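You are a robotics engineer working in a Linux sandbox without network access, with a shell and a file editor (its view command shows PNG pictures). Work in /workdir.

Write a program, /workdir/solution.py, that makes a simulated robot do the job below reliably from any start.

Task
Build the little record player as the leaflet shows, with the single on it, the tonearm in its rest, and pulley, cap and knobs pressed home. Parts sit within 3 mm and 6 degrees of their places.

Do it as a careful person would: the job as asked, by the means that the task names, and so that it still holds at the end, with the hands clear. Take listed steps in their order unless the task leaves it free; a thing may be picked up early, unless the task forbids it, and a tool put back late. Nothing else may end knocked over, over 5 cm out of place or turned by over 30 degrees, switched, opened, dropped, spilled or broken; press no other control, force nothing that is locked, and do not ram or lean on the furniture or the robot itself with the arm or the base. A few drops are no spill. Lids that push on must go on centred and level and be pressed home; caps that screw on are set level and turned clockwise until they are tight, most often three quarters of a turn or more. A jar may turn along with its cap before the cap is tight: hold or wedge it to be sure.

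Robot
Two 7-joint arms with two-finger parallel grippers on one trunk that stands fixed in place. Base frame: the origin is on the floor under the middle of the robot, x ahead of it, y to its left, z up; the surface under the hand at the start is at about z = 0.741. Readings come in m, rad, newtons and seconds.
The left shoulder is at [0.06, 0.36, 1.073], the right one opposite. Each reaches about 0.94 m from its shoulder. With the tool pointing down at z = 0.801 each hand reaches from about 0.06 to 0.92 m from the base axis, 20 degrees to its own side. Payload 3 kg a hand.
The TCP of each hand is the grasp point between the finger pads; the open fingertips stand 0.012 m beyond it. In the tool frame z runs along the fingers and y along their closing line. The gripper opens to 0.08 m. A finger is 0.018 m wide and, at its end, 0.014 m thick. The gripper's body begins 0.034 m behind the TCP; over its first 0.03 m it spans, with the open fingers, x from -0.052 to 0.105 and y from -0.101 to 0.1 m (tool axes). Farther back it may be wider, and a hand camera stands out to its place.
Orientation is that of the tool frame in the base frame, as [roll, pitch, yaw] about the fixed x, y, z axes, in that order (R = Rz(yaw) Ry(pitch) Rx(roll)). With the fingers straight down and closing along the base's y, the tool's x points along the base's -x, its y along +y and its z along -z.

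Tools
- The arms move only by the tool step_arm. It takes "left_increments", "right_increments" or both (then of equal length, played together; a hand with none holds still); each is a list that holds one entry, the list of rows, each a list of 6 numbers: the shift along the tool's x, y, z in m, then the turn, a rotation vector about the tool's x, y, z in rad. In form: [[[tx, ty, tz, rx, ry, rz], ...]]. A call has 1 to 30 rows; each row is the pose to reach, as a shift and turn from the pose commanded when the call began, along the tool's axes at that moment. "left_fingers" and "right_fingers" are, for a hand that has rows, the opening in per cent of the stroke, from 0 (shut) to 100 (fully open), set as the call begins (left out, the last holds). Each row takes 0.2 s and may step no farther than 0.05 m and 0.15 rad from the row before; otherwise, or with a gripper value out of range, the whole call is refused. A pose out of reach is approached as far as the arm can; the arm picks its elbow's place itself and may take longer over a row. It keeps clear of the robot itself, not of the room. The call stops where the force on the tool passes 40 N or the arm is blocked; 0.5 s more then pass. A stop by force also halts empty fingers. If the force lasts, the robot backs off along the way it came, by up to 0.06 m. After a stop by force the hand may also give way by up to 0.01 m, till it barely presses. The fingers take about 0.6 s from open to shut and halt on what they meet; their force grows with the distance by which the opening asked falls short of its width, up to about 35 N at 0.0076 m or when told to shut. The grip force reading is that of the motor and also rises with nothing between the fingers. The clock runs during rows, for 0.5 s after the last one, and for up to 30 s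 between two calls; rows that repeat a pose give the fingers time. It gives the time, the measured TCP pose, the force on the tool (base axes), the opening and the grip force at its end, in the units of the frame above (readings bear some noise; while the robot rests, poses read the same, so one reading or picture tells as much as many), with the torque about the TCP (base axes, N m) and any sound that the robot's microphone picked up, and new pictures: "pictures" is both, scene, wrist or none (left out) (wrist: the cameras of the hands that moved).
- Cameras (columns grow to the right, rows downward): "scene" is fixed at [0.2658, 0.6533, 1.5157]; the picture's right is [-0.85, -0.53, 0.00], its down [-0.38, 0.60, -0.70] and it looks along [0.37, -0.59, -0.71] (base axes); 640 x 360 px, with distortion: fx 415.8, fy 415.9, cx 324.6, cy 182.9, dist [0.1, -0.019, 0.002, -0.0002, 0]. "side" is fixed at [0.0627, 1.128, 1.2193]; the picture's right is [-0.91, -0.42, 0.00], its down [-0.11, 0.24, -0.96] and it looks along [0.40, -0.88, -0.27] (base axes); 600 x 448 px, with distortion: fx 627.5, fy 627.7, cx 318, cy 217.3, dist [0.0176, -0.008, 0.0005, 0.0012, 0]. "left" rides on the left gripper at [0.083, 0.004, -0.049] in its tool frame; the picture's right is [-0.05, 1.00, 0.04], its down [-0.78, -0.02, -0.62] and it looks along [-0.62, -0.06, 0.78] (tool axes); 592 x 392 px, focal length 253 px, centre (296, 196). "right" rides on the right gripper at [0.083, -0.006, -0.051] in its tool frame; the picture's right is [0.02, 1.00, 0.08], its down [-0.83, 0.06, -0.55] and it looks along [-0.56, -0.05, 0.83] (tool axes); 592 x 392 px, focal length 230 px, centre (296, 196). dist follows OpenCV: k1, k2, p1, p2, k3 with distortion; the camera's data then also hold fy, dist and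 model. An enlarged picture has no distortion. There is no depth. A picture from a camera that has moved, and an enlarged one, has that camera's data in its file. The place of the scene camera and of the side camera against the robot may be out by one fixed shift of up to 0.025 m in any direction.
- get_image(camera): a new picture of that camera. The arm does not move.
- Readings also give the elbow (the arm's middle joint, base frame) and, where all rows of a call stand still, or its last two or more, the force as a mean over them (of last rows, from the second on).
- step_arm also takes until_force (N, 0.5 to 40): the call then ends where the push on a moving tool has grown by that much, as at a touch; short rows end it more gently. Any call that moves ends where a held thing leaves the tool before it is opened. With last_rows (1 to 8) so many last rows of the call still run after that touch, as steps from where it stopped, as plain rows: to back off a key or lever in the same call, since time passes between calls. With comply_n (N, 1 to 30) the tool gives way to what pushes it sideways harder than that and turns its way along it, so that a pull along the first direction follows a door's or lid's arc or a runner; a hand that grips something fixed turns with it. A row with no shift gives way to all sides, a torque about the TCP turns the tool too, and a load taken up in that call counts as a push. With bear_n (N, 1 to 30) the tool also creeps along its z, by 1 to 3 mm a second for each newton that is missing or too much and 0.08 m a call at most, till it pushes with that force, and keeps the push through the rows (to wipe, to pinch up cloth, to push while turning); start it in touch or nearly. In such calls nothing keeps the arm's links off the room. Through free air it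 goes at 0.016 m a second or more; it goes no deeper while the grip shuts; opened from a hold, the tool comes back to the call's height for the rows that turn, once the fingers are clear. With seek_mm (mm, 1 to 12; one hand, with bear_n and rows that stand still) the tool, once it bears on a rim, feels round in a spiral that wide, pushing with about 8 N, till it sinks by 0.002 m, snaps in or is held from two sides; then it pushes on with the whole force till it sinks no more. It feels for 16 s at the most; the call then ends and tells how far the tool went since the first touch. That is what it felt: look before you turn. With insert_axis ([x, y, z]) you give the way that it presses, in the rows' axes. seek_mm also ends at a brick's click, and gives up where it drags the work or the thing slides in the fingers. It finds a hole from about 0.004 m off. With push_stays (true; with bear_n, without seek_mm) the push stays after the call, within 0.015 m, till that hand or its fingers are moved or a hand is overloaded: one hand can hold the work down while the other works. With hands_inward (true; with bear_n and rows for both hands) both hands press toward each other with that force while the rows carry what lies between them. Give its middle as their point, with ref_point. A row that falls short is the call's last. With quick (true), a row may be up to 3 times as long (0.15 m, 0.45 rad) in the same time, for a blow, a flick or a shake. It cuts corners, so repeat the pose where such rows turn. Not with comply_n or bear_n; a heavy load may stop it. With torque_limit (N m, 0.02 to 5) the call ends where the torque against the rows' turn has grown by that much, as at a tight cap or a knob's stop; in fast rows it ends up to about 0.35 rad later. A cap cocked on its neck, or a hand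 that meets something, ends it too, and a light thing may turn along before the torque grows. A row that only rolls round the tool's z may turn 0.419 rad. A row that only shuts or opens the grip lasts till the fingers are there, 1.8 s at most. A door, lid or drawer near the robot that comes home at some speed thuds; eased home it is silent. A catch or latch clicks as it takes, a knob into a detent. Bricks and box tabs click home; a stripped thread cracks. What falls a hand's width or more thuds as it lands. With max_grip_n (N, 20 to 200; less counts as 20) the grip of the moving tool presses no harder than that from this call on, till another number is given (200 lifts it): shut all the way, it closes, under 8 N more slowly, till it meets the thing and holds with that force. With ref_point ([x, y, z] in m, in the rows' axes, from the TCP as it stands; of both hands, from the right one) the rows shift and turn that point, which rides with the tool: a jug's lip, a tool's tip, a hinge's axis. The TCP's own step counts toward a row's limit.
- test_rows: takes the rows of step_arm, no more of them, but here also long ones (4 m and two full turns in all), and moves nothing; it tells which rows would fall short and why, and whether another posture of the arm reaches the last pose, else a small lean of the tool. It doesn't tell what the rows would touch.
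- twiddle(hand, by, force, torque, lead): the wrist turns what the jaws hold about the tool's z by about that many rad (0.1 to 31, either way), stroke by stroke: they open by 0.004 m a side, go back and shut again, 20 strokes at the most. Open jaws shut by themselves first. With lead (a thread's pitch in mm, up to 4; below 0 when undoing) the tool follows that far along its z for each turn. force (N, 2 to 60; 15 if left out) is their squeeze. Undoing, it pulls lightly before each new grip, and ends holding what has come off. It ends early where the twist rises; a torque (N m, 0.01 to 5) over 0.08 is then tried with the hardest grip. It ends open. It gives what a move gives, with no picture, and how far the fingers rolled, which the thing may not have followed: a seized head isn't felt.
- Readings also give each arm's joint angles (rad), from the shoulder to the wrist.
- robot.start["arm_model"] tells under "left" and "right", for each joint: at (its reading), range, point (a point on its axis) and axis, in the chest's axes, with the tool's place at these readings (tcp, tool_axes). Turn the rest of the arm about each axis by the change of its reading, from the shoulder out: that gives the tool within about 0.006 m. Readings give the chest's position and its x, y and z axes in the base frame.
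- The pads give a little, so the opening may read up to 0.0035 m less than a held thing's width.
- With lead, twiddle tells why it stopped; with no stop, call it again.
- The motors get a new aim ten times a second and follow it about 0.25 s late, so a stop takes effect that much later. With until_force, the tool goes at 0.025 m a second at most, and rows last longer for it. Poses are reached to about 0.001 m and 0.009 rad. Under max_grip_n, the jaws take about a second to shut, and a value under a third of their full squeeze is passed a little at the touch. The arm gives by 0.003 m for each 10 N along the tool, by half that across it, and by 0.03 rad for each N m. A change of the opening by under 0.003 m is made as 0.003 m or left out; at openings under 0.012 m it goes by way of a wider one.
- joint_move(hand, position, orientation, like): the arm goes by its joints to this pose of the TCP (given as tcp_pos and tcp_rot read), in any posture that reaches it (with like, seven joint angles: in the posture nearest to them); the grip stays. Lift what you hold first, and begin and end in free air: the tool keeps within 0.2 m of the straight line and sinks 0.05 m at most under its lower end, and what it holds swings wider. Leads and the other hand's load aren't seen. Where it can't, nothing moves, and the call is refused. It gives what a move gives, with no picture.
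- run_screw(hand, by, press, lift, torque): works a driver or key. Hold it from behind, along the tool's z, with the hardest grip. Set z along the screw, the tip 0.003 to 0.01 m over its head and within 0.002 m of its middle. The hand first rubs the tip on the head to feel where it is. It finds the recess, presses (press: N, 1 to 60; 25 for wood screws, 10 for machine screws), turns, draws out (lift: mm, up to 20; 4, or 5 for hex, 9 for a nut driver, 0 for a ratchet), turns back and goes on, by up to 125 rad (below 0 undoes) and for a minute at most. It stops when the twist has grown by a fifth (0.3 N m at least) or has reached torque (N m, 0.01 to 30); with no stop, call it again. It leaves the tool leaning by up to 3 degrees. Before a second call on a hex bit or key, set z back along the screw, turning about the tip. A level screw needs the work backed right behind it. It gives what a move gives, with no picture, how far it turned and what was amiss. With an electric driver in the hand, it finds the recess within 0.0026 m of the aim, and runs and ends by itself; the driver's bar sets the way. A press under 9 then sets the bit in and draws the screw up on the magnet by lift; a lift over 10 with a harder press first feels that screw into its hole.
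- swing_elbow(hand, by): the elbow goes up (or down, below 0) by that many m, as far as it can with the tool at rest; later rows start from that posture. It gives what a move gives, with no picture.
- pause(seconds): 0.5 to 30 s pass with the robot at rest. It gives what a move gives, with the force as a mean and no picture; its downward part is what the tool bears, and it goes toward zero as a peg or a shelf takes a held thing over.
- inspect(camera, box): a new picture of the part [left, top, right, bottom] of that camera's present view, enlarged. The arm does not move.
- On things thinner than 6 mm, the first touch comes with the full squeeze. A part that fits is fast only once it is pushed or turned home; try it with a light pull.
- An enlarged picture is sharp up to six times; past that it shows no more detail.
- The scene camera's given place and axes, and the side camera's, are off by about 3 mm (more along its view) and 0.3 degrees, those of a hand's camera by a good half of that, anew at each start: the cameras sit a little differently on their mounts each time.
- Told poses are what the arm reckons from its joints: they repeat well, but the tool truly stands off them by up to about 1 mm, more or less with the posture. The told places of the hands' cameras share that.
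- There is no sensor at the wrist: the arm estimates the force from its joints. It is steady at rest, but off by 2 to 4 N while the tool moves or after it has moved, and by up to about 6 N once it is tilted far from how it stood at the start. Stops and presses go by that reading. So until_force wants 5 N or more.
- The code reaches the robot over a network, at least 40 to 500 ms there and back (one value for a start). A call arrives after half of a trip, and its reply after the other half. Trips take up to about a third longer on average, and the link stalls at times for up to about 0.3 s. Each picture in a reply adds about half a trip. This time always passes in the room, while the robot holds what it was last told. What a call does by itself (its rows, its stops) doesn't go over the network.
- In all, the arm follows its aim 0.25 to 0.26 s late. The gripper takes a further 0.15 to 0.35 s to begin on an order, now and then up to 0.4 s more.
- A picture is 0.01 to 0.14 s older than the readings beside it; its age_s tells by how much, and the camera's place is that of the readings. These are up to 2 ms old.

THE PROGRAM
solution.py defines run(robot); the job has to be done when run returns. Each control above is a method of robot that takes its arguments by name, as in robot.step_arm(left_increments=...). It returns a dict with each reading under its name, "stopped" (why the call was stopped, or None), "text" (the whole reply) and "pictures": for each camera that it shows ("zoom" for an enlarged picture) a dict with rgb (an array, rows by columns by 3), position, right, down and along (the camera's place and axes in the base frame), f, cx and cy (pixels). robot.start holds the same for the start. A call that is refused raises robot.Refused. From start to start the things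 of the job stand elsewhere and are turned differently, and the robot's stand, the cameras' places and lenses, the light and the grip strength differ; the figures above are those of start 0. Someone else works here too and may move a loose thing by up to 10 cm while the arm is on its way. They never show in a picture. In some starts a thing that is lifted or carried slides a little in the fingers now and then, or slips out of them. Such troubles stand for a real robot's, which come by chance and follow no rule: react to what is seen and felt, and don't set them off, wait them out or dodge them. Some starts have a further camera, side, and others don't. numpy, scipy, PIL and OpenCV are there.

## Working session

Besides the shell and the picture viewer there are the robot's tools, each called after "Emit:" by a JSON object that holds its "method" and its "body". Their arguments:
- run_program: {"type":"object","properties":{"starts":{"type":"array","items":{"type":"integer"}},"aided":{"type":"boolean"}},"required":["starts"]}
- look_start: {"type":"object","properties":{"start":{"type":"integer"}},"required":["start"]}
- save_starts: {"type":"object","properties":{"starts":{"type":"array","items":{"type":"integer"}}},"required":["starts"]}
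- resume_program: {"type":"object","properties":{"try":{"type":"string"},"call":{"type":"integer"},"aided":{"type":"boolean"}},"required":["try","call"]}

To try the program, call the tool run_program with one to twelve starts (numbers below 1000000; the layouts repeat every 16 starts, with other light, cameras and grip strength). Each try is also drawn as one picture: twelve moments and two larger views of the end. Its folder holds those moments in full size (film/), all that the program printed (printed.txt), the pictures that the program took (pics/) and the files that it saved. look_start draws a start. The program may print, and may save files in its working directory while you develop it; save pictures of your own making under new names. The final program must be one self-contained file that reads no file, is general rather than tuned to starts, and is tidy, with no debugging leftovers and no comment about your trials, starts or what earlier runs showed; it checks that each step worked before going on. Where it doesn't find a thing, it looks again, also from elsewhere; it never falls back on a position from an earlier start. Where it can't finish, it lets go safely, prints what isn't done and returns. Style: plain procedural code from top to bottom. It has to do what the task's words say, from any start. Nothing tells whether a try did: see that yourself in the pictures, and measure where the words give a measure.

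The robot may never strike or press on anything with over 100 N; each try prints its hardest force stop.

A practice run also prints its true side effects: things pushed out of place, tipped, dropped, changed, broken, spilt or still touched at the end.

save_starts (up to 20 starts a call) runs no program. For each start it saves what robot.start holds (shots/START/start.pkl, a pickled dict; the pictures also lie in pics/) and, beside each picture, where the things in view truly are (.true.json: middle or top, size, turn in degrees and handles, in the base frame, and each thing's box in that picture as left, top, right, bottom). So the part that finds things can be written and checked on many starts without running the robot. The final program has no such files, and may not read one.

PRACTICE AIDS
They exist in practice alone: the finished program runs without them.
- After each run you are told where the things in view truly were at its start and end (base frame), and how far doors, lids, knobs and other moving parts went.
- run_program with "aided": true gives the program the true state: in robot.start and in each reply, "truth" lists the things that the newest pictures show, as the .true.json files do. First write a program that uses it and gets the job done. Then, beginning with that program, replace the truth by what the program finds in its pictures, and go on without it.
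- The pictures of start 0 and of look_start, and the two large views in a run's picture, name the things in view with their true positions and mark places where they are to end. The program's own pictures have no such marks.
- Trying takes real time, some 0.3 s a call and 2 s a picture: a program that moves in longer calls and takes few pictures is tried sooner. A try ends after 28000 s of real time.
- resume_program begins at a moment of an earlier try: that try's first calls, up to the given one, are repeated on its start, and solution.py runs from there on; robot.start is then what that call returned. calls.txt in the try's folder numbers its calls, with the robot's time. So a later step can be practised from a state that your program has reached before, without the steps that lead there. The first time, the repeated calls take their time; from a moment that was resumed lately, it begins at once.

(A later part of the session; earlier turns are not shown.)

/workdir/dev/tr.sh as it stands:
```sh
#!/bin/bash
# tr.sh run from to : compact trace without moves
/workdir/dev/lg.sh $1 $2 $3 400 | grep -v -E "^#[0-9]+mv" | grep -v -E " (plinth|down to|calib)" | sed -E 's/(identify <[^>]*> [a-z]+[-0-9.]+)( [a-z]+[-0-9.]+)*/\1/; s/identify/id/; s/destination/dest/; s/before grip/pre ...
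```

```bash
cd /workdir && cat src/85_single.py src/90_job.py; cat dev/build.py dev/hooks.py; ls runs | tail -15
```

```text
# ---------------------------------------------------------------- freeing the single from its stand

# The way of the single's rim as it is tipped over the peg and pushed on till it leans on the stand: rise and push.
PRISE = np.array([(0, 1), (6, 1.2), (12, 1.5), (17.5, 4.2), (23, 7), (40, 24), (40, 32), (28, 58)]) / 1000


def pegged(thing):
    """Whether the single still sits on its stand, whose peg fills its hole."""
    stand = the('board')['pose'] @ frame(WORLD['scale'] * np.array([290, 55, 36]))
    return thing['kind'] == 'single' and apart(thing['pose'], stand) < 0.02 and tilt(thing['pose']) < 0.12


def prising(thing, angle, facing, rise, push):
    """The tool pose whose outer pad has raised the single's rim and pushed it in, with the inner tip clear of the peg."""
    scale, width, depth = WORLD['scale'], sizes(thing)[0] + 0.004, 0.015
    out = np.sqrt((117.4 * scale) ** 2 - rise ** 2) - 30 * scale - push
    roll = np.arcsin(max(6 * scale + 0.001 + depth - rise, 0) / width)
    rim = frame(thing['pose'][:3, 3], yawed(angle)) @ frame([0, out, rise], turn([-roll, 0, 0]))
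    return rim @ frame(axes=pointing(np.pi * (facing < 0))) @ frame([0, -facing * width / 2, depth - 0.012])


def slid(thing, angle, push=0.06, rise=-0.004, slope=0.33):
    """The single's pose when it has been pushed from this side, by default all the way."""
    return frame(thing['pose'][:3, 3], yawed(angle)) @ frame([0, -push, rise], turn([slope, 0, 0]))


def slide_cost(thing, angle, maps):
    """A cost for what the single would meet, or for the board that it would leave, if pushed from this side."""
    disc = WORLD['scale'] * np.vstack([radius * around(72) for radius in (52, 64, 76, 87.4)])
    points = np.vstack([placed(pose, disc) for pose in (slid(thing, angle, 0.025, 0.002, 0.41), slid(thing, angle))])
    points = points[np.linalg.norm(points - thing['pose'][:3, 3], axis=1) > 0.045]
    meets = [sunk(heights, points) > 0 for heights in maps]
    overhangs = height_at(maps[0], points).min() < the('board')['pose'][2, 3] - 0.005
    return np.dot(meets, [8, 2, 1]) + 300 * max(sunk(maps[0], points), 0) + 1.5 * overhangs


def prise(robot, thing):
    """Tips the single up by its rim and pushes it over the peg, so that its hole is free for a finger."""
    maps, width, before, ways = room(thing), sizes(thing)[0] + 0.004, thing['pose'], []
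    for hand, angle, facing in itertools.product(SIDES, circling(36), (1, -1)):
        poses = [prising(thing, angle, facing, *point) for point in [(0, -0.005), *PRISE]]
        cost = strain(hand, *poses, shifted(poses[0], 0.04 * UP)) + 0.1 * abs(heading(poses[0]))
        cost += max(crowding(maps, placed(pose, hand_points(width)) + 0.002 * UP) for pose in poses)
        cost += slide_cost(thing, angle, maps) + 3 * sum(apart(poses[0], other) < 0.03 for other in thing['tried'])
        ways.append((cost, hand, angle, facing))
    _, hand, angle, facing = min(ways)
    start = prising(thing, angle, facing, 0, -0.005)
    log('prise', *min(ways), start)  #D
    thing['tried'].append(start)
    if not travel(robot, hand, shifted(start, 0.04 * UP)) or not unmoved(robot, hand, thing):
        return
    thing['pose'] = before
    set_fingers(robot, hand, width)
    if lower(robot, hand, start, np.linspace(0.035, 0, 8)) < 0.002:
        follow(robot, {hand: [prising(thing, angle, facing, 0, 0.005)]}, step=0.0005, until_force=5)
        touch = (start - tool(hand))[:3, 3] @ yawed(angle)[:, 1] - 0.005
        log('touch', touch * 1000)  #D
        path = [prising(thing, angle, facing, rise, touch + push) for rise, push in PRISE]
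        if follow(robot, {hand: path}, step=0.002, until_force=20):
            thing['pose'] = slid(thing, angle)
    release(robot, hand)


# ---------------------------------------------------------------- the job

def misplacement(robot, thing):
    """How far a part that has just been seen is from its seat: sideways, in height, and by what angle."""
    pose = thing['pose']
    if 0.002 < apart(pose, seat_of(thing)) < 0.015:
        plinth_in_place(robot, min(SIDES, key=lambda hand: apart(tool(hand), pose)), thing)
    seat, fold = seat_of(thing), {'tonearm': 1, 'rest': 2}.get(thing['kind'])
    twist = abs(wrapped(fold * (heading(pose) - heading(seat)))) / fold if fold else 0
    return apart(seat, pose), (pose - seat)[2, 3], max(tilt(pose), twist)


def mount(robot, thing):
    """Brings a part into its seat, looking after every move; tells whether it was seen there."""
    kind, presses, doubts = thing['kind'], 0, 0
    WORLD['snapped'] = False
    for _ in range(12):
        if doubts > 2 or not locate(robot, thing, doubts):
            return False
        aside, above, angle = misplacement(robot, thing)
        log('== ' + thing['kind'], 'aside', aside * 1000, 'above', above * 1000, 'angle', np.degrees(angle))  #D
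        on_pin = aside < 0.004 and angle < (0.06 if kind == 'tonearm' else 0.1) and above < 0.012
        if on_pin and kind in PRESSED and presses < 2 and not WORLD['snapped']:
            presses += press(robot, thing, 30 + 5 * presses)
        elif on_pin and above < 0.003 + 0.002 * WORLD['snapped']:
            return True
        elif pegged(thing):
            prise(robot, thing)
        else:
            way, presses = choose_grip(thing) or choose_grip(thing, (-0.012, -0.006, 0.006, 0.012)), 0
            doubts += way is None
            if way and take(robot, thing, *way):
                carry(robot, way[0], thing)
    return False


def straighten(robot, thing):
    """Pinches a part that leans in its seat from both sides of where it ought to stand."""
    cost, hand, goal, width = min(grips({**thing, 'pose': seat_of(thing)}, room(thing)), key=first, default=(100,) * 4)
    log('STRAIGHTEN', cost, hand, goal, width)  #D
    if cost < 40 and travel(robot, hand, shifted(goal, 0.05 * UP)):
        set_fingers(robot, hand, width + 0.012)
        if lower(robot, hand, goal, np.linspace(0.03, 0, 8)) < 0.003:
            set_fingers(robot, hand, 0)
        release(robot, hand)


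def review(robot):
    """Looks again at the parts that later steps may have shifted, and stands the rest upright if it leans."""
    for thing in map(the, ('single', 'rest', 'tonearm')):
        for attempt in range(3):
            found = examine(robot, seat_of(thing), [thing['kind']], attempt, thing)
            aside, above, angle = misplacement(robot, {**thing, **found}) if found else (np.inf,) * 3
            log('REVIEW', thing['kind'], aside * 1000, above * 1000, np.degrees(angle))  #D
            thing['mounted'] = max(aside, above) < 0.003 and angle < 0.07
            if thing['mounted']:
                break
            if thing['kind'] == 'rest' and attempt < 2:
                straighten(robot, thing)


def begin(robot):
    start = robot.start
    WORLD.clear()
    WORLD.update(now=start, scale=0.00096, table=0.741, things=[], misses=[], blanks=[], held=None, snapped=False,
                 camera={}, shoulder={}, calm=dict.fromkeys(SIDES, 0))
    WORLD['aim'] = {hand: tool(hand) for hand in SIDES}
    for hand in SIDES:
        picture = start['pictures'][hand]
        WORLD['shoulder'][hand] = np.add(start['chest position'], start['arm_model'][hand]['point'][1])
        WORLD['camera'][hand] = {'mount': relative(tool(hand), camera_pose(picture)), 'correction': np.eye(4),
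                                 'f': picture['f'], 'centre': np.array([picture['cx'], picture['cy']]),
                                 'size': np.array(picture['rgb'].shape[1::-1])}


def loose(kind):
    return [thing for thing in WORLD['things'] if thing['kind'] == kind and not thing.get('mounted')]


def build(robot):
    """Goes through the leaflet's steps, up to the first one that fails."""
    if not find_bench(robot):
        return
    for attempt in range(2):
        if missing():
            search_table(robot, attempt)
    log('missing', missing())  #D
    for kind, seat in STEPS:
        for attempt in range(3):
            if not loose(kind):
                search_table(robot, attempt)
        if not loose(kind):
            return
        thing = max(loose(kind), key=lambda thing: thing['pose'][1, 3])
        thing.update(seat=seat, tried=[])
        thing['mounted'] = mount(robot, thing)
        if not thing['mounted']:
            return
    review(robot)


def run(robot):
    robot = dev_wrap(robot)  #D
    begin(robot)
    try:
        build(robot)
    except robot.Refused as refusal:
        print(f'The robot refused a call: {refusal}')
        if WORLD['held']:
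            put_down(robot, WORLD['held']['hand'], WORLD['held'])
    for hand in SIDES:
        travel(robot, hand, parked(hand), alone=False)
    dev_end(robot)  #D
    taken = [(thing['kind'], thing['seat']) for thing in WORLD['things'] if thing.get('mounted')]
    undone = [kind for kind, seat in STEPS if (kind, seat) not in taken]
    print(f'Not done, these parts are not in their seats: {", ".join(undone)}.' if undone else 'The record player is built.')
import glob,sys
s=''.join(open(f).read() for f in sorted(glob.glob('/workdir/src/[0-9]*.py')))
if 'final' in sys.argv: s=''.join(l for l in s.splitlines(True) if not l.rstrip().endswith('#D'))
else:
    s+=open('/workdir/dev/hooks.py').read()
    for f in sys.argv[1:]: s+=open(f).read()
compile(s,'solution.py','exec')
open('/workdir/solution.py','w').write(s); print(len(s.splitlines()),'lines')

import time, traceback, pickle
DEV = {'log': None, 'truth': {}, 'n': 0, 'calls': 0, 't0': time.time(), 'pics': 0, 'fresh': []}
DNAMES={'record player plinth':'plinth','idler wheel':'idler','white bearing ring':'ring','spoked platter':'platter','yellow single adaptor':'adaptor','vinyl single':'single','arm pillar':'pillar','red arm rest':'rest','tonearm':'tonearm','brass counterweight':'weight','motor pulley':'pulley','steel pivot cap':'cap','cream knob':'knob'}
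def dev_fmt(x):
    if isinstance(x, np.ndarray) and x.shape == (4, 4):
        t = np.degrees(tilt(x)); return '<%.1f %.1f %.1f y%.0f t%.1f>' % (*(x[:3, 3] * 1000), np.degrees(heading(x)), t)
    if isinstance(x, np.ndarray): return '[' + ' '.join('%.3g' % round(v, 2) for v in x.ravel()) + ']'
    if isinstance(x, (float, np.floating)): return '%.3g' % round(x, 4)
    return str(x)
def log(*a):
    if DEV['log'] is None: DEV['log'] = open('log.txt', 'w')
    print('#%d t%.0f' % (DEV['calls'], WORLD.get('now', {}).get('clock', 0)), *map(dev_fmt, a), file=DEV['log'], flush=True)
def dev_reply(paths):
    r = WORLD['now']
    ex = [l for l in r['text'].split('\n') if l.strip() and not l.startswith(('left_', 'right_', 'chest', 'clock', 'truth')) and 'joints allow' not in l]
    for h in paths:
        log('   mv', h[0], tool(h), 'err', (tool(h) - paths[h][-1])[:3, 3] * 1000, 'F', np.array(r[h + '_wrist_force']), 'w%.1f g%.0f' % (opening(h) * 1000, r[h + '_finger_force']), *[e[:330] for e in ex], 'q', ' '.join('%.1f' % a for a in r[h + '_joint angles']))
def dev_error(kind, pose):
    c = [t for t in DEV['fresh'] if DNAMES.get(t['name']) == kind and 'size' in t]
    if not c: return ''
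    p = placed(pose, np.array([5, -56.2, 3]) * WORLD['scale']) if kind == 'tonearm' else pose[:3, 3]
    t = min(c, key=lambda t: np.linalg.norm(p - t['centre']))
    return 'TRUEERR ' + dev_fmt(((p - t['centre']) * 1000).round(1)) + ' tilt %s' % t['tilt']
def dev_draw(tag, views, items, heights):
    ims = []
    for v in views:
        im = v['rgb'][..., ::-1].copy()
        for k, p in items:
            _, sp, n, _ = drawn(v, k, p, heights)
            if len(sp) < 2: continue
            g = (sample(v['edges'], sp) * np.c_[n[:, 0] ** 2 - n[:, 1] ** 2, 2 * n[:, 0] * n[:, 1]]).sum(1)
            for a, b in zip(sp, g): cv2.circle(im, tuple(int(x) for x in a * 16), 12, (0, 255, 0) if b > 0.4 else (0, 0, 255), -1, cv2.LINE_AA, 4)
        ims.append(im)
    DEV['n'] += 1
    for i, im in enumerate(ims): cv2.imwrite('o%03d_%03d_%s_%s%d.jpg' % (DEV['calls'], DEV['n'], tag, items[0][0], i), im)
    with open('views.pkl', 'ab') as f:
        pickle.dump({'call': DEV['calls'], 'tag': tag, 'items': items, 'scale': WORLD['scale'], 'table': WORLD['table'], 'things': WORLD['things'], 'camera': WORLD['camera'], 'shoulder': WORLD['shoulder'], 'tools': {h: tool(h) for h in SIDES},
                     'views': [{**v, 'edges': None, 'blurs': {}, 'rgb': cv2.imencode('.jpg', v['rgb'], [1, 96])[1], 'open': cv2.imencode('.png', v['open'])[1]} for v in views]}, f)
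class DevRobot:
    def __init__(self, robot): self.r = robot; self.start = robot.start; self.Refused = robot.Refused
    def __getattr__(self, name):
        def call(**kw):
            r = getattr(self.r, name)(**kw); DEV['calls'] += 1; DEV['pics'] += name == 'inspect'
            if r.get('truth') is not None: DEV['fresh'] = r['truth']
            return r
        return call
def dev_wrap(robot):
    return DevRobot(robot)
def dev_judge(robot):
    T = {}
    for cam in ('scene', 'left', 'right'):
        for t in robot.get_image(camera=cam).get('truth') or []:
            if t['name'] in DNAMES and 'size' in t: T[(t['name'], *np.round(t['centre'], 2))] = t
    if not T: return
    pl = [t for t in T.values() if DNAMES[t['name']] == 'plinth'][0]; sc = WORLD['scale']; out = []
    base = frame([*pl['centre'][:2], pl['foot_top_z'][0] + 46 * sc], yawed(np.radians(pl['yaw'])))
    for kind, seat in STEPS:
        c = [t for t in T.values() if DNAMES[t['name']] == kind]
        if not c: continue
        want = (np.array(seat) + ([5, -56.2, 3.5] if kind == 'tonearm' else 0)) * sc
        t = min(c, key=lambda t: np.linalg.norm(placed(base, want) - t['centre']))
        e = (placed(np.linalg.inv(base), t['centre']) - want) * 1000; dy = (t['yaw'] - pl['yaw'] + 90) % 180 - 90 if kind in ('rest', 'tonearm') else 0
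        if np.abs(e).max() > 1.9 or 2 < t['tilt'] < 178 or abs(dy) > 2: out.append(f"{kind} {dev_fmt(e.round(1))} t{t['tilt']} y{dy}")
    print('JUDGE', '; '.join(out) or 'all tight'); log('JUDGE', '; '.join(out) or 'all tight')
def dev_end(robot):
    if DEV['fresh']: dev_judge(robot)
    print('calls', DEV['calls'], 'pics', DEV['pics'], 'real %.0f cpu %.0f' % (time.time() - DEV['t0'], time.process_time()))
025_start41
025_start42
025_start47
026_start48
026_start50
026_start51
026_start54
026_start55
026_start56
026_start57
026_start58
026_start59
026_start61
026_start62
026_start63
```

```bash
cd /workdir && grep -n "passed its limit" runs/026_start*/log.txt | cut -c1-420; cat runs/026_start58/printed.txt | tail -8; cat dev/lg.sh dev/ts.sh; df -h /workdir | tail -1
```

```text
runs/026_start58/log.txt:594:#538 t1158    mv r <447.1 -196.8 822.2 y-0 t179.9> err [-0.15 0.02 19.2] F [0.1 0.3 4.5] w0.0 g1 heard: snap stops so far: 1, the hardest at 54 N stopped in row 9 (right hand): the force on the tool passed its limit at 54 N (the readings are from after the stop); the commanded pose is now the measured one q -0.4 0.3 0.7 2.6 -0.5 0.4 0.7
JUDGE tonearm [0.1 -0.3 -2] t0 y-1.0
calls 561 pics 196 real 1808 cpu 163
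The record player is built.
#!/bin/bash
# lg.sh run from to [width]
awk -v a=$2 -v b=$3 '{n=substr($1,2)+0; if(n>=a&&n<=b)print}' /workdir/runs/$1/log.txt | sed -e 's/ t[0-9]* / /' -e 's/: the force on the tool changed.*//' -e 's/TRUEERR/TE/' -e 's/    mv/mv/' | cut -c1-${4:-200}
#!/bin/bash
# ts.sh run from to : very compact trace
/workdir/dev/tr.sh $1 $2 $3 100 | grep -v -E " (pre|held|==|LOST|blob|dest|untangled|UNTANGLE|touch)" | sed -E -e 's/ TE / /' -e 's/([0-9])\.[0-9]( |\]|>)/\1\2/g' -e 's/tilt /T/' -e 's/(leads [a-z]+ .{30}).*/\1/' | tr '\n' '|'; echo
/dev/vda        252G  8.7G   73G  11% /
```

```bash
cd /workdir && dev/lg.sh 026_start58 528 548 260; grep -h "heard: snap" runs/026_start*/log.txt | sed -E 's/.*err (\[[^]]*\]) F (\[[^]]*\]).*heard/\1 \2 heard/' | cut -c1-200 | head -12
```

```text
#528mv r <448.1 -196.3 810.5 y67 t179.7> err [-0 0 0] F [-1.1 -0.1 5.6] w28.5 g0 q -0.4 0.3 0.7 2.6 -0.6 0.4 -0.4
#529mv r <448.5 -197.0 849.8 y67 t179.6> err [0.29 -0.7 -0.7] F [1.2 -0.7 2.7] w28.5 g0 q -0.6 0.2 0.9 2.6 -0.3 0.4 -0.6
#530mv r <480.8 -261.5 906.7 y0 t172.8> err [-0.5 -0.41 0.47] F [0.8 1.7 1.1] w28.5 g0 q -0.6 -0.0 0.8 2.5 0.1 0.7 0.2
#531mv r <480.8 -261.4 906.6 y0 t172.8> err [-0.36 -0.19 0.23] F [0.8 1.7 1.1] w80.0 g0 q -0.6 -0.0 0.8 2.5 0.0 0.7 0.2
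#533mv r <481.1 -131.3 906.0 y-0 t172.7> err [-0.2 -0.21 -0.23] F [-0.1 0.2 4.4] w80.0 g0 q -0.4 0.2 0.9 2.4 -0.1 0.8 0.6
#534 identify <447.3 -196.9 803.5 y-109 t0.8> knob0.70 knob0.70 knob0.68 knob0.68 knob0.68 TE [0.3 1.1 0.5] tilt 0
#534 == knob aside 0.561 above 1.84 angle 0.757
#535mv r <447.9 -197.0 872.6 y-0 t179.8> err [0.65 -0.18 -0.36] F [-0.4 -0.4 1.5] w80.0 g0 q -0.5 0.0 0.9 2.7 -0.1 0.5 0.4
#536mv r <447.4 -197.4 872.6 y-0 t179.8> err [0.05 -0.55 -0.3] F [-0.8 -0.6 1.9] w0.0 g25 q -0.5 0.0 0.9 2.7 -0.0 0.5 0.4
#537mv r <447.6 -196.7 827.5 y-0 t180.0> err [0.35 0.12 0.54] F [0.9 0.4 4.5] w0.0 g25 q -0.4 0.2 0.7 2.6 -0.4 0.4 0.7
#538mv r <447.1 -196.8 822.2 y-0 t179.9> err [-0.15 0.02 19.2] F [0.1 0.3 4.5] w0.0 g1 heard: snap stops so far: 1, the hardest at 54 N stopped in row 9 (right hand): the force on the tool passed its limit at 54 N (the readings are from after the stop); the co
#538 pressed [-0.15 0.02 -0.76]
#539mv r <447.1 -197.3 871.7 y-0 t179.9> err [0 -0.5 -0.5] F [-1.2 0.7 2.7] w0.0 g0 stops so far: 1, the hardest at 54 N q -0.6 0.0 1.0 2.7 -0.1 0.5 0.4
#540mv r <482.2 -260.7 908.4 y0 t172.7> err [0.44 0.07 0.32] F [-1.4 -0.2 1.8] w0.0 g0 stops so far: 1, the hardest at 54 N q -0.6 -0.0 0.9 2.5 0.0 0.7 0.2
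#541mv r <482.1 -260.5 908.4 y0 t172.8> err [0.16 0.24 0.19] F [-1.4 -0.2 1.9] w80.0 g0 stops so far: 1, the hardest at 54 N q -0.6 -0.0 0.9 2.5 0.0 0.7 0.2
#543mv r <481.8 -129.7 908.3 y0 t172.8> err [0.04 1.07 0.22] F [-0.3 -1.3 4] w80.0 g0 stops so far: 1, the hardest at 54 N q -0.5 0.2 1.0 2.4 -0.1 0.8 0.6
#544 identify <447.1 -196.8 802.0 y-109 t0.3> knob0.73 knob0.73 knob0.73 knob0.73 knob0.73 TE [0.1 0.2 -0] tilt 0
#544 == knob aside 0.446 above 0.361 angle 0.256
#545mv r <573.2 -74.3 959.7 y-0 t172.6> err [0.29 0.1 -0.44] F [1.1 -0.8 4.3] w80.0 g0 stops so far: 1, the hardest at 54 N q -0.3 0.4 0.8 1.9 -0.3 1.0 0.7
#547mv r <573.0 -204.7 960.2 y-0 t172.7> err [0.09 -0.3 0.06] F [-1.6 -1.1 2.7] w80.0 g0 stops so far: 1, the hardest at 54 N q -0.6 0.2 0.9 2.1 -0.2 1.0 0.4
#548 identify <551.1 -140.4 815.2 y-108 t0.2> sing0.94 sing0.94 sing0.94 sing0.94 sing0.94 TE [0.1 0.6 0.2] tilt 0
#548 REVIEW single 0.607 -0.322 0.152
[0.35 -0.09 18.6] [-1.4 0.8 3.1] heard: snap stopped in row 17 (right hand): the force on the tool changed by as much as was asked; the commanded pose now lies on the row's line, as far along as the t
[0.83 0.08 18.2] [-1.4 1 2.7] heard: snap stopped in row 19 (right hand): the force on the tool changed by as much as was asked; the commanded pose now lies on the row's line, as far along as the tool
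[0.22 -0.08 19.2] [-0.9 1.7 -0.4] heard: snap stopped in row 15 (left hand): the force on the tool changed by as much as was asked; the commanded pose now lies on the row's line, as far along as the t
[0.19 -0.18 18.6] [-0.6 1.7 2.1] heard: snap stopped in row 16 (right hand): the force on the tool changed by as much as was asked; the commanded pose now lies on the row's line, as far along as the t
[0.05 0.23 20.1] [-2.4 0.3 3.7] heard: snap stopped in row 17 (right hand): the force on the tool changed by as much as was asked; the commanded pose now lies on the row's line, as far along as the to
[0.86 -0.08 19.5] [-1.5 0.9 4.5] heard: snap stopped in row 19 (right hand): the force on the tool changed by as much as was asked; the commanded pose now lies on the row's line, as far along as the t
[0.31 -0.62 20.5] [-1.2 -2.7 2.3] heard: snap stopped in row 16 (left hand): the force on the tool changed by as much as was asked; the commanded pose now lies on the row's line, as far along as the t
[-0.01 0.21 20.5] [-2.1 2 2.1] heard: snap stopped in row 15 (left hand): the force on the tool changed by as much as was asked; the commanded pose now lies on the row's line, as far along as the tool
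[0.39 0.43 19.7] [-1.1 -0.6 1.1] heard: snap stopped in row 18 (right hand): the force on the tool changed by as much as was asked; the commanded pose now lies on the row's line, as far along as the t
[0.3 0.39 19.5] [-3.1 -0.6 3] heard: snap stopped in row 18 (right hand): the force on the tool changed by as much as was asked; the commanded pose now lies on the row's line, as far along as the tool
[-0.43 0.05 18.7] [-1.4 1.5 1.4] heard: snap stopped in row 17 (left hand): the force on the tool changed by as much as was asked; the commanded pose now lies on the row's line, as far along as the to
[0.23 0.23 19.5] [-2.3 -0.8 2.3] heard: snap stopped in row 16 (right hand): the force on the tool changed by as much as was asked; the commanded pose now lies on the row's line, as far along as the t
```

```bash
cd /workdir && cp solution.py /tmp/sol_026.py && python dev/build.py final && awk 'length>120{print FILENAME":"FNR": "length}' solution.py | wc -l && awk 'length>120{print FNR": "$0}' solution.py; cat dev/ed.py; grep -n "log(\|dev_" solution.py
```

```text
1663 lines
37
159:                  + [('lump', *itertools.product((-half - 12, half + 12), (10 * k - 10, 230), [14 * k + 14])) for k in range(22)], 4)
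176:     'pulley': shape(lathe([(6.45, -9.5), (7.05, -8.9), (7.05, 8.9), (6.45, 9.5)], [(3.1, -9.5), (2.1, -8.5), (2.1, 2.5)])
199:     'weight': shape(lathe([(8.6, -7), (9.05, -6.5), (9.05, 6.5), (8.6, 7)], [(3.8, -7), (2.8, -6), (2.8, 6), (3.8, 7)])),
214:          ('adaptor', (-40, 0, 30.5)), ('single', (-40, 0, 25)), ('rest', (105.4, -24.8, 20)), ('pillar', (105.4, 65.5, 15)),
368:     return np.dstack([xx - yy, 2 * xy]) / (0.85 * (xx + yy) + 0.3 * cv2.GaussianBlur(xx + yy, (0, 0), 2.5) + grain)[..., None]
427:             step = -np.linalg.solve(slopes.T * trust @ slopes + stiffness, slopes.T @ (trust * errors) + stiffness @ change)
478: HAND = np.vstack([lattice(range(-21, 22, 7), range(-105, 106, 7), [-31]), lattice([-33, 33], range(-105, 106, 7), [-50]),
479:                   lattice(range(-55, -26, 7), range(-21, 22, 7), [-40]), lattice([78, 85, 92], range(-35, 36, 7), [-41]),
681:             'centre': np.array([picture['cx'], picture['cy']]) - 0.5, 'open': np.zeros(picture['rgb'].shape[:2], np.uint8)}
717:                 + (0.1 + 0.3 * min(attempt, 1)) * abs(wrapped(swing - 2.0 * attempt)) + 0.5 * apart(poses[0], tool(hand))
737:     """How far a small part's colour lies outside its kind's range; a tonearm on its back must show its white cartridge."""
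770:     for swing, lean, distance in ((0, 0.15, 0.36), (0, 0.1, 0.18), (1.2, 0.3, 0.18), (1.2, -0.2, 0.34), (-1.2, -0.2, 0.34),
778:         poses = [scan('plinth', [view], plinth[:3, 3] + rise * UP, [heading(plinth)], 0.03, 0.003)[1] for rise in (-0.01, 0, 0.01)]
848:     score, place, kind = max(((*scan(kind, views, behind, yaws, 0.18, 0.005, heights), kind) for kind in LEAFLETS), key=first)
856:     image = sample(blurred(view, 1.0), project(view, grid)) @ np.float32([[0.58, 2, 1.1], [0.58, -2, 1.1], [0.58, 0, -2.2]])
869:     grid = centre + np.dstack(np.meshgrid(np.arange(-0.17, 0.17, cell), np.arange(-0.24, 0.24, cell), [0.0], indexing='ij'))
889:         return [yawed(a) @ turn([0, tip, 0]) for tip, count in ((0, 1), (0.35, 8), (0.72, 16), (np.pi / 2, 24), (np.pi, 1))
894:     return [turn(tip) @ yawed(heading(pose)) for tip in [0 * UP, *(0.1 * around(6)), *(0.22 * around(10)), *(0.38 * around(16))]]
916:         axes = [frame(axes=yawed(a) @ turn([tip, 0, 0])) for a in np.linspace(-0.6, 0.6, 41) for tip in np.linspace(-0.5, 0.5, 13)]
965:     """The thing of one of these kinds that lies at a spot, or None; if faint or partly out of view, it gets a second look."""
988:     return any(np.ptp(solid, axis=0).max() < 0.045 and np.linalg.norm(solid.mean(0) - pose[:2, 3]) < reach for solid in solids)
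1001:     for kind, levels, yaws in (('platter', (8, 34, 60, 84), circling(20, 2 * np.pi / 3)), ('single', (30, 4, 52, 74), [0]),
1183:     """Ways to take the single with one finger in its hole and one at its rim, the tips bearing on what lies under it."""
1193:             ways += [(cost + strain(hand, goal, shifted(goal, 0.04 * UP)), hand, goal @ frame(0.002 * UP), width) for hand in SIDES]
1214:             for lean, slide in itertools.product(leans, slides if abs(line @ pose[:3, 2]) < 0.5 and pose[2, 2] > -0.5 else [0]):
1222:                     ways += [(cost + strain(hand, goal, shifted(goal, 0.04 * UP)), hand, goal, width + gap) for hand in SIDES]
1252:                 onward = min(strain(hand, *(frame(p, pointing(bearing(hand, p), -0.3)) for p in (spot, seat))) for hand in SIDES)
1268:     """Tool axes that bring a held part nearest to upright, or else onto its side, as (cost, axes, whether on its side)."""
1270:         options = [pointing(0, lean) @ turn([roll, 0, 0]) for lean, roll in itertools.product(np.linspace(-0.8, 0.8, 21), repeat=2)]
1340:                    np.c_[np.zeros((16, 3)), np.kron([[-0.36], [-0.24], [-0.14], [-0.06], [0.06], [0.14], [0.24], [0.36]], np.eye(3)[1:])]])
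1409:         score, pose = max((score, pose), best_fit(kind, slipped, views, 0.002, play), key=lambda result: result[0] + 0.04 * (result[1] is pose))
1421:     """Lowers a held part onto its pin by feel, from rise over its seat, where it meets the pin; tells whether it went on."""
1423:     left = lower(robot, hand, goal, np.r_[rise + np.arange(0.002, -0.004, -0.001), np.arange(rise - 0.005, 0, -0.002), 0])
1427:         follow(robot, {hand: [aim(hand)] * 5}, bear_n=10, seek_mm=spiral, insert_axis=(-UP @ aim(hand)[:3, :3]).tolist())
1443:         cost, goal, seated = destination(thing, hand, tool(hand), thing['grip'], room(thing), spots, tries < 3 and moves < 9)
1506:     """The tool pose whose outer pad has raised the single's rim and pushed it in, with the inner tip clear of the peg."""
1663:     print(f'Not done, these parts are not in their seats: {", ".join(undone)}.' if undone else 'The record player is built.')
import re,glob
def F(n): return glob.glob(f'/workdir/src/{n}*.py')[0]
def rep(n,a,b,cnt=1):
    s=open(F(n)).read(); assert s.count(a)>=1 and (cnt==0 or s.count(a)==cnt),(n,a,s.count(a)); open(F(n),'w').write(s.replace(a,b))
def fn(name,new):
    """replace a top-level function by new text (may be empty or several functions)"""
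    for f in sorted(glob.glob('/workdir/src/[0-9]*.py')):
        s=open(f).read(); m=re.search(r'^def %s\(.*?(?=\n\n\n|\Z)'%name,s,re.S|re.M)
        if m:
            new=new.strip('\n'); tail=s[m.end():] or '\n'
            s=s[:m.start()]+new+tail if new else s[:m.start()].rstrip('\n')+tail
            open(f,'w').write(s); return
    raise KeyError(name)
746:    red, green, blue = np.log(np.median(tones, 0))
```

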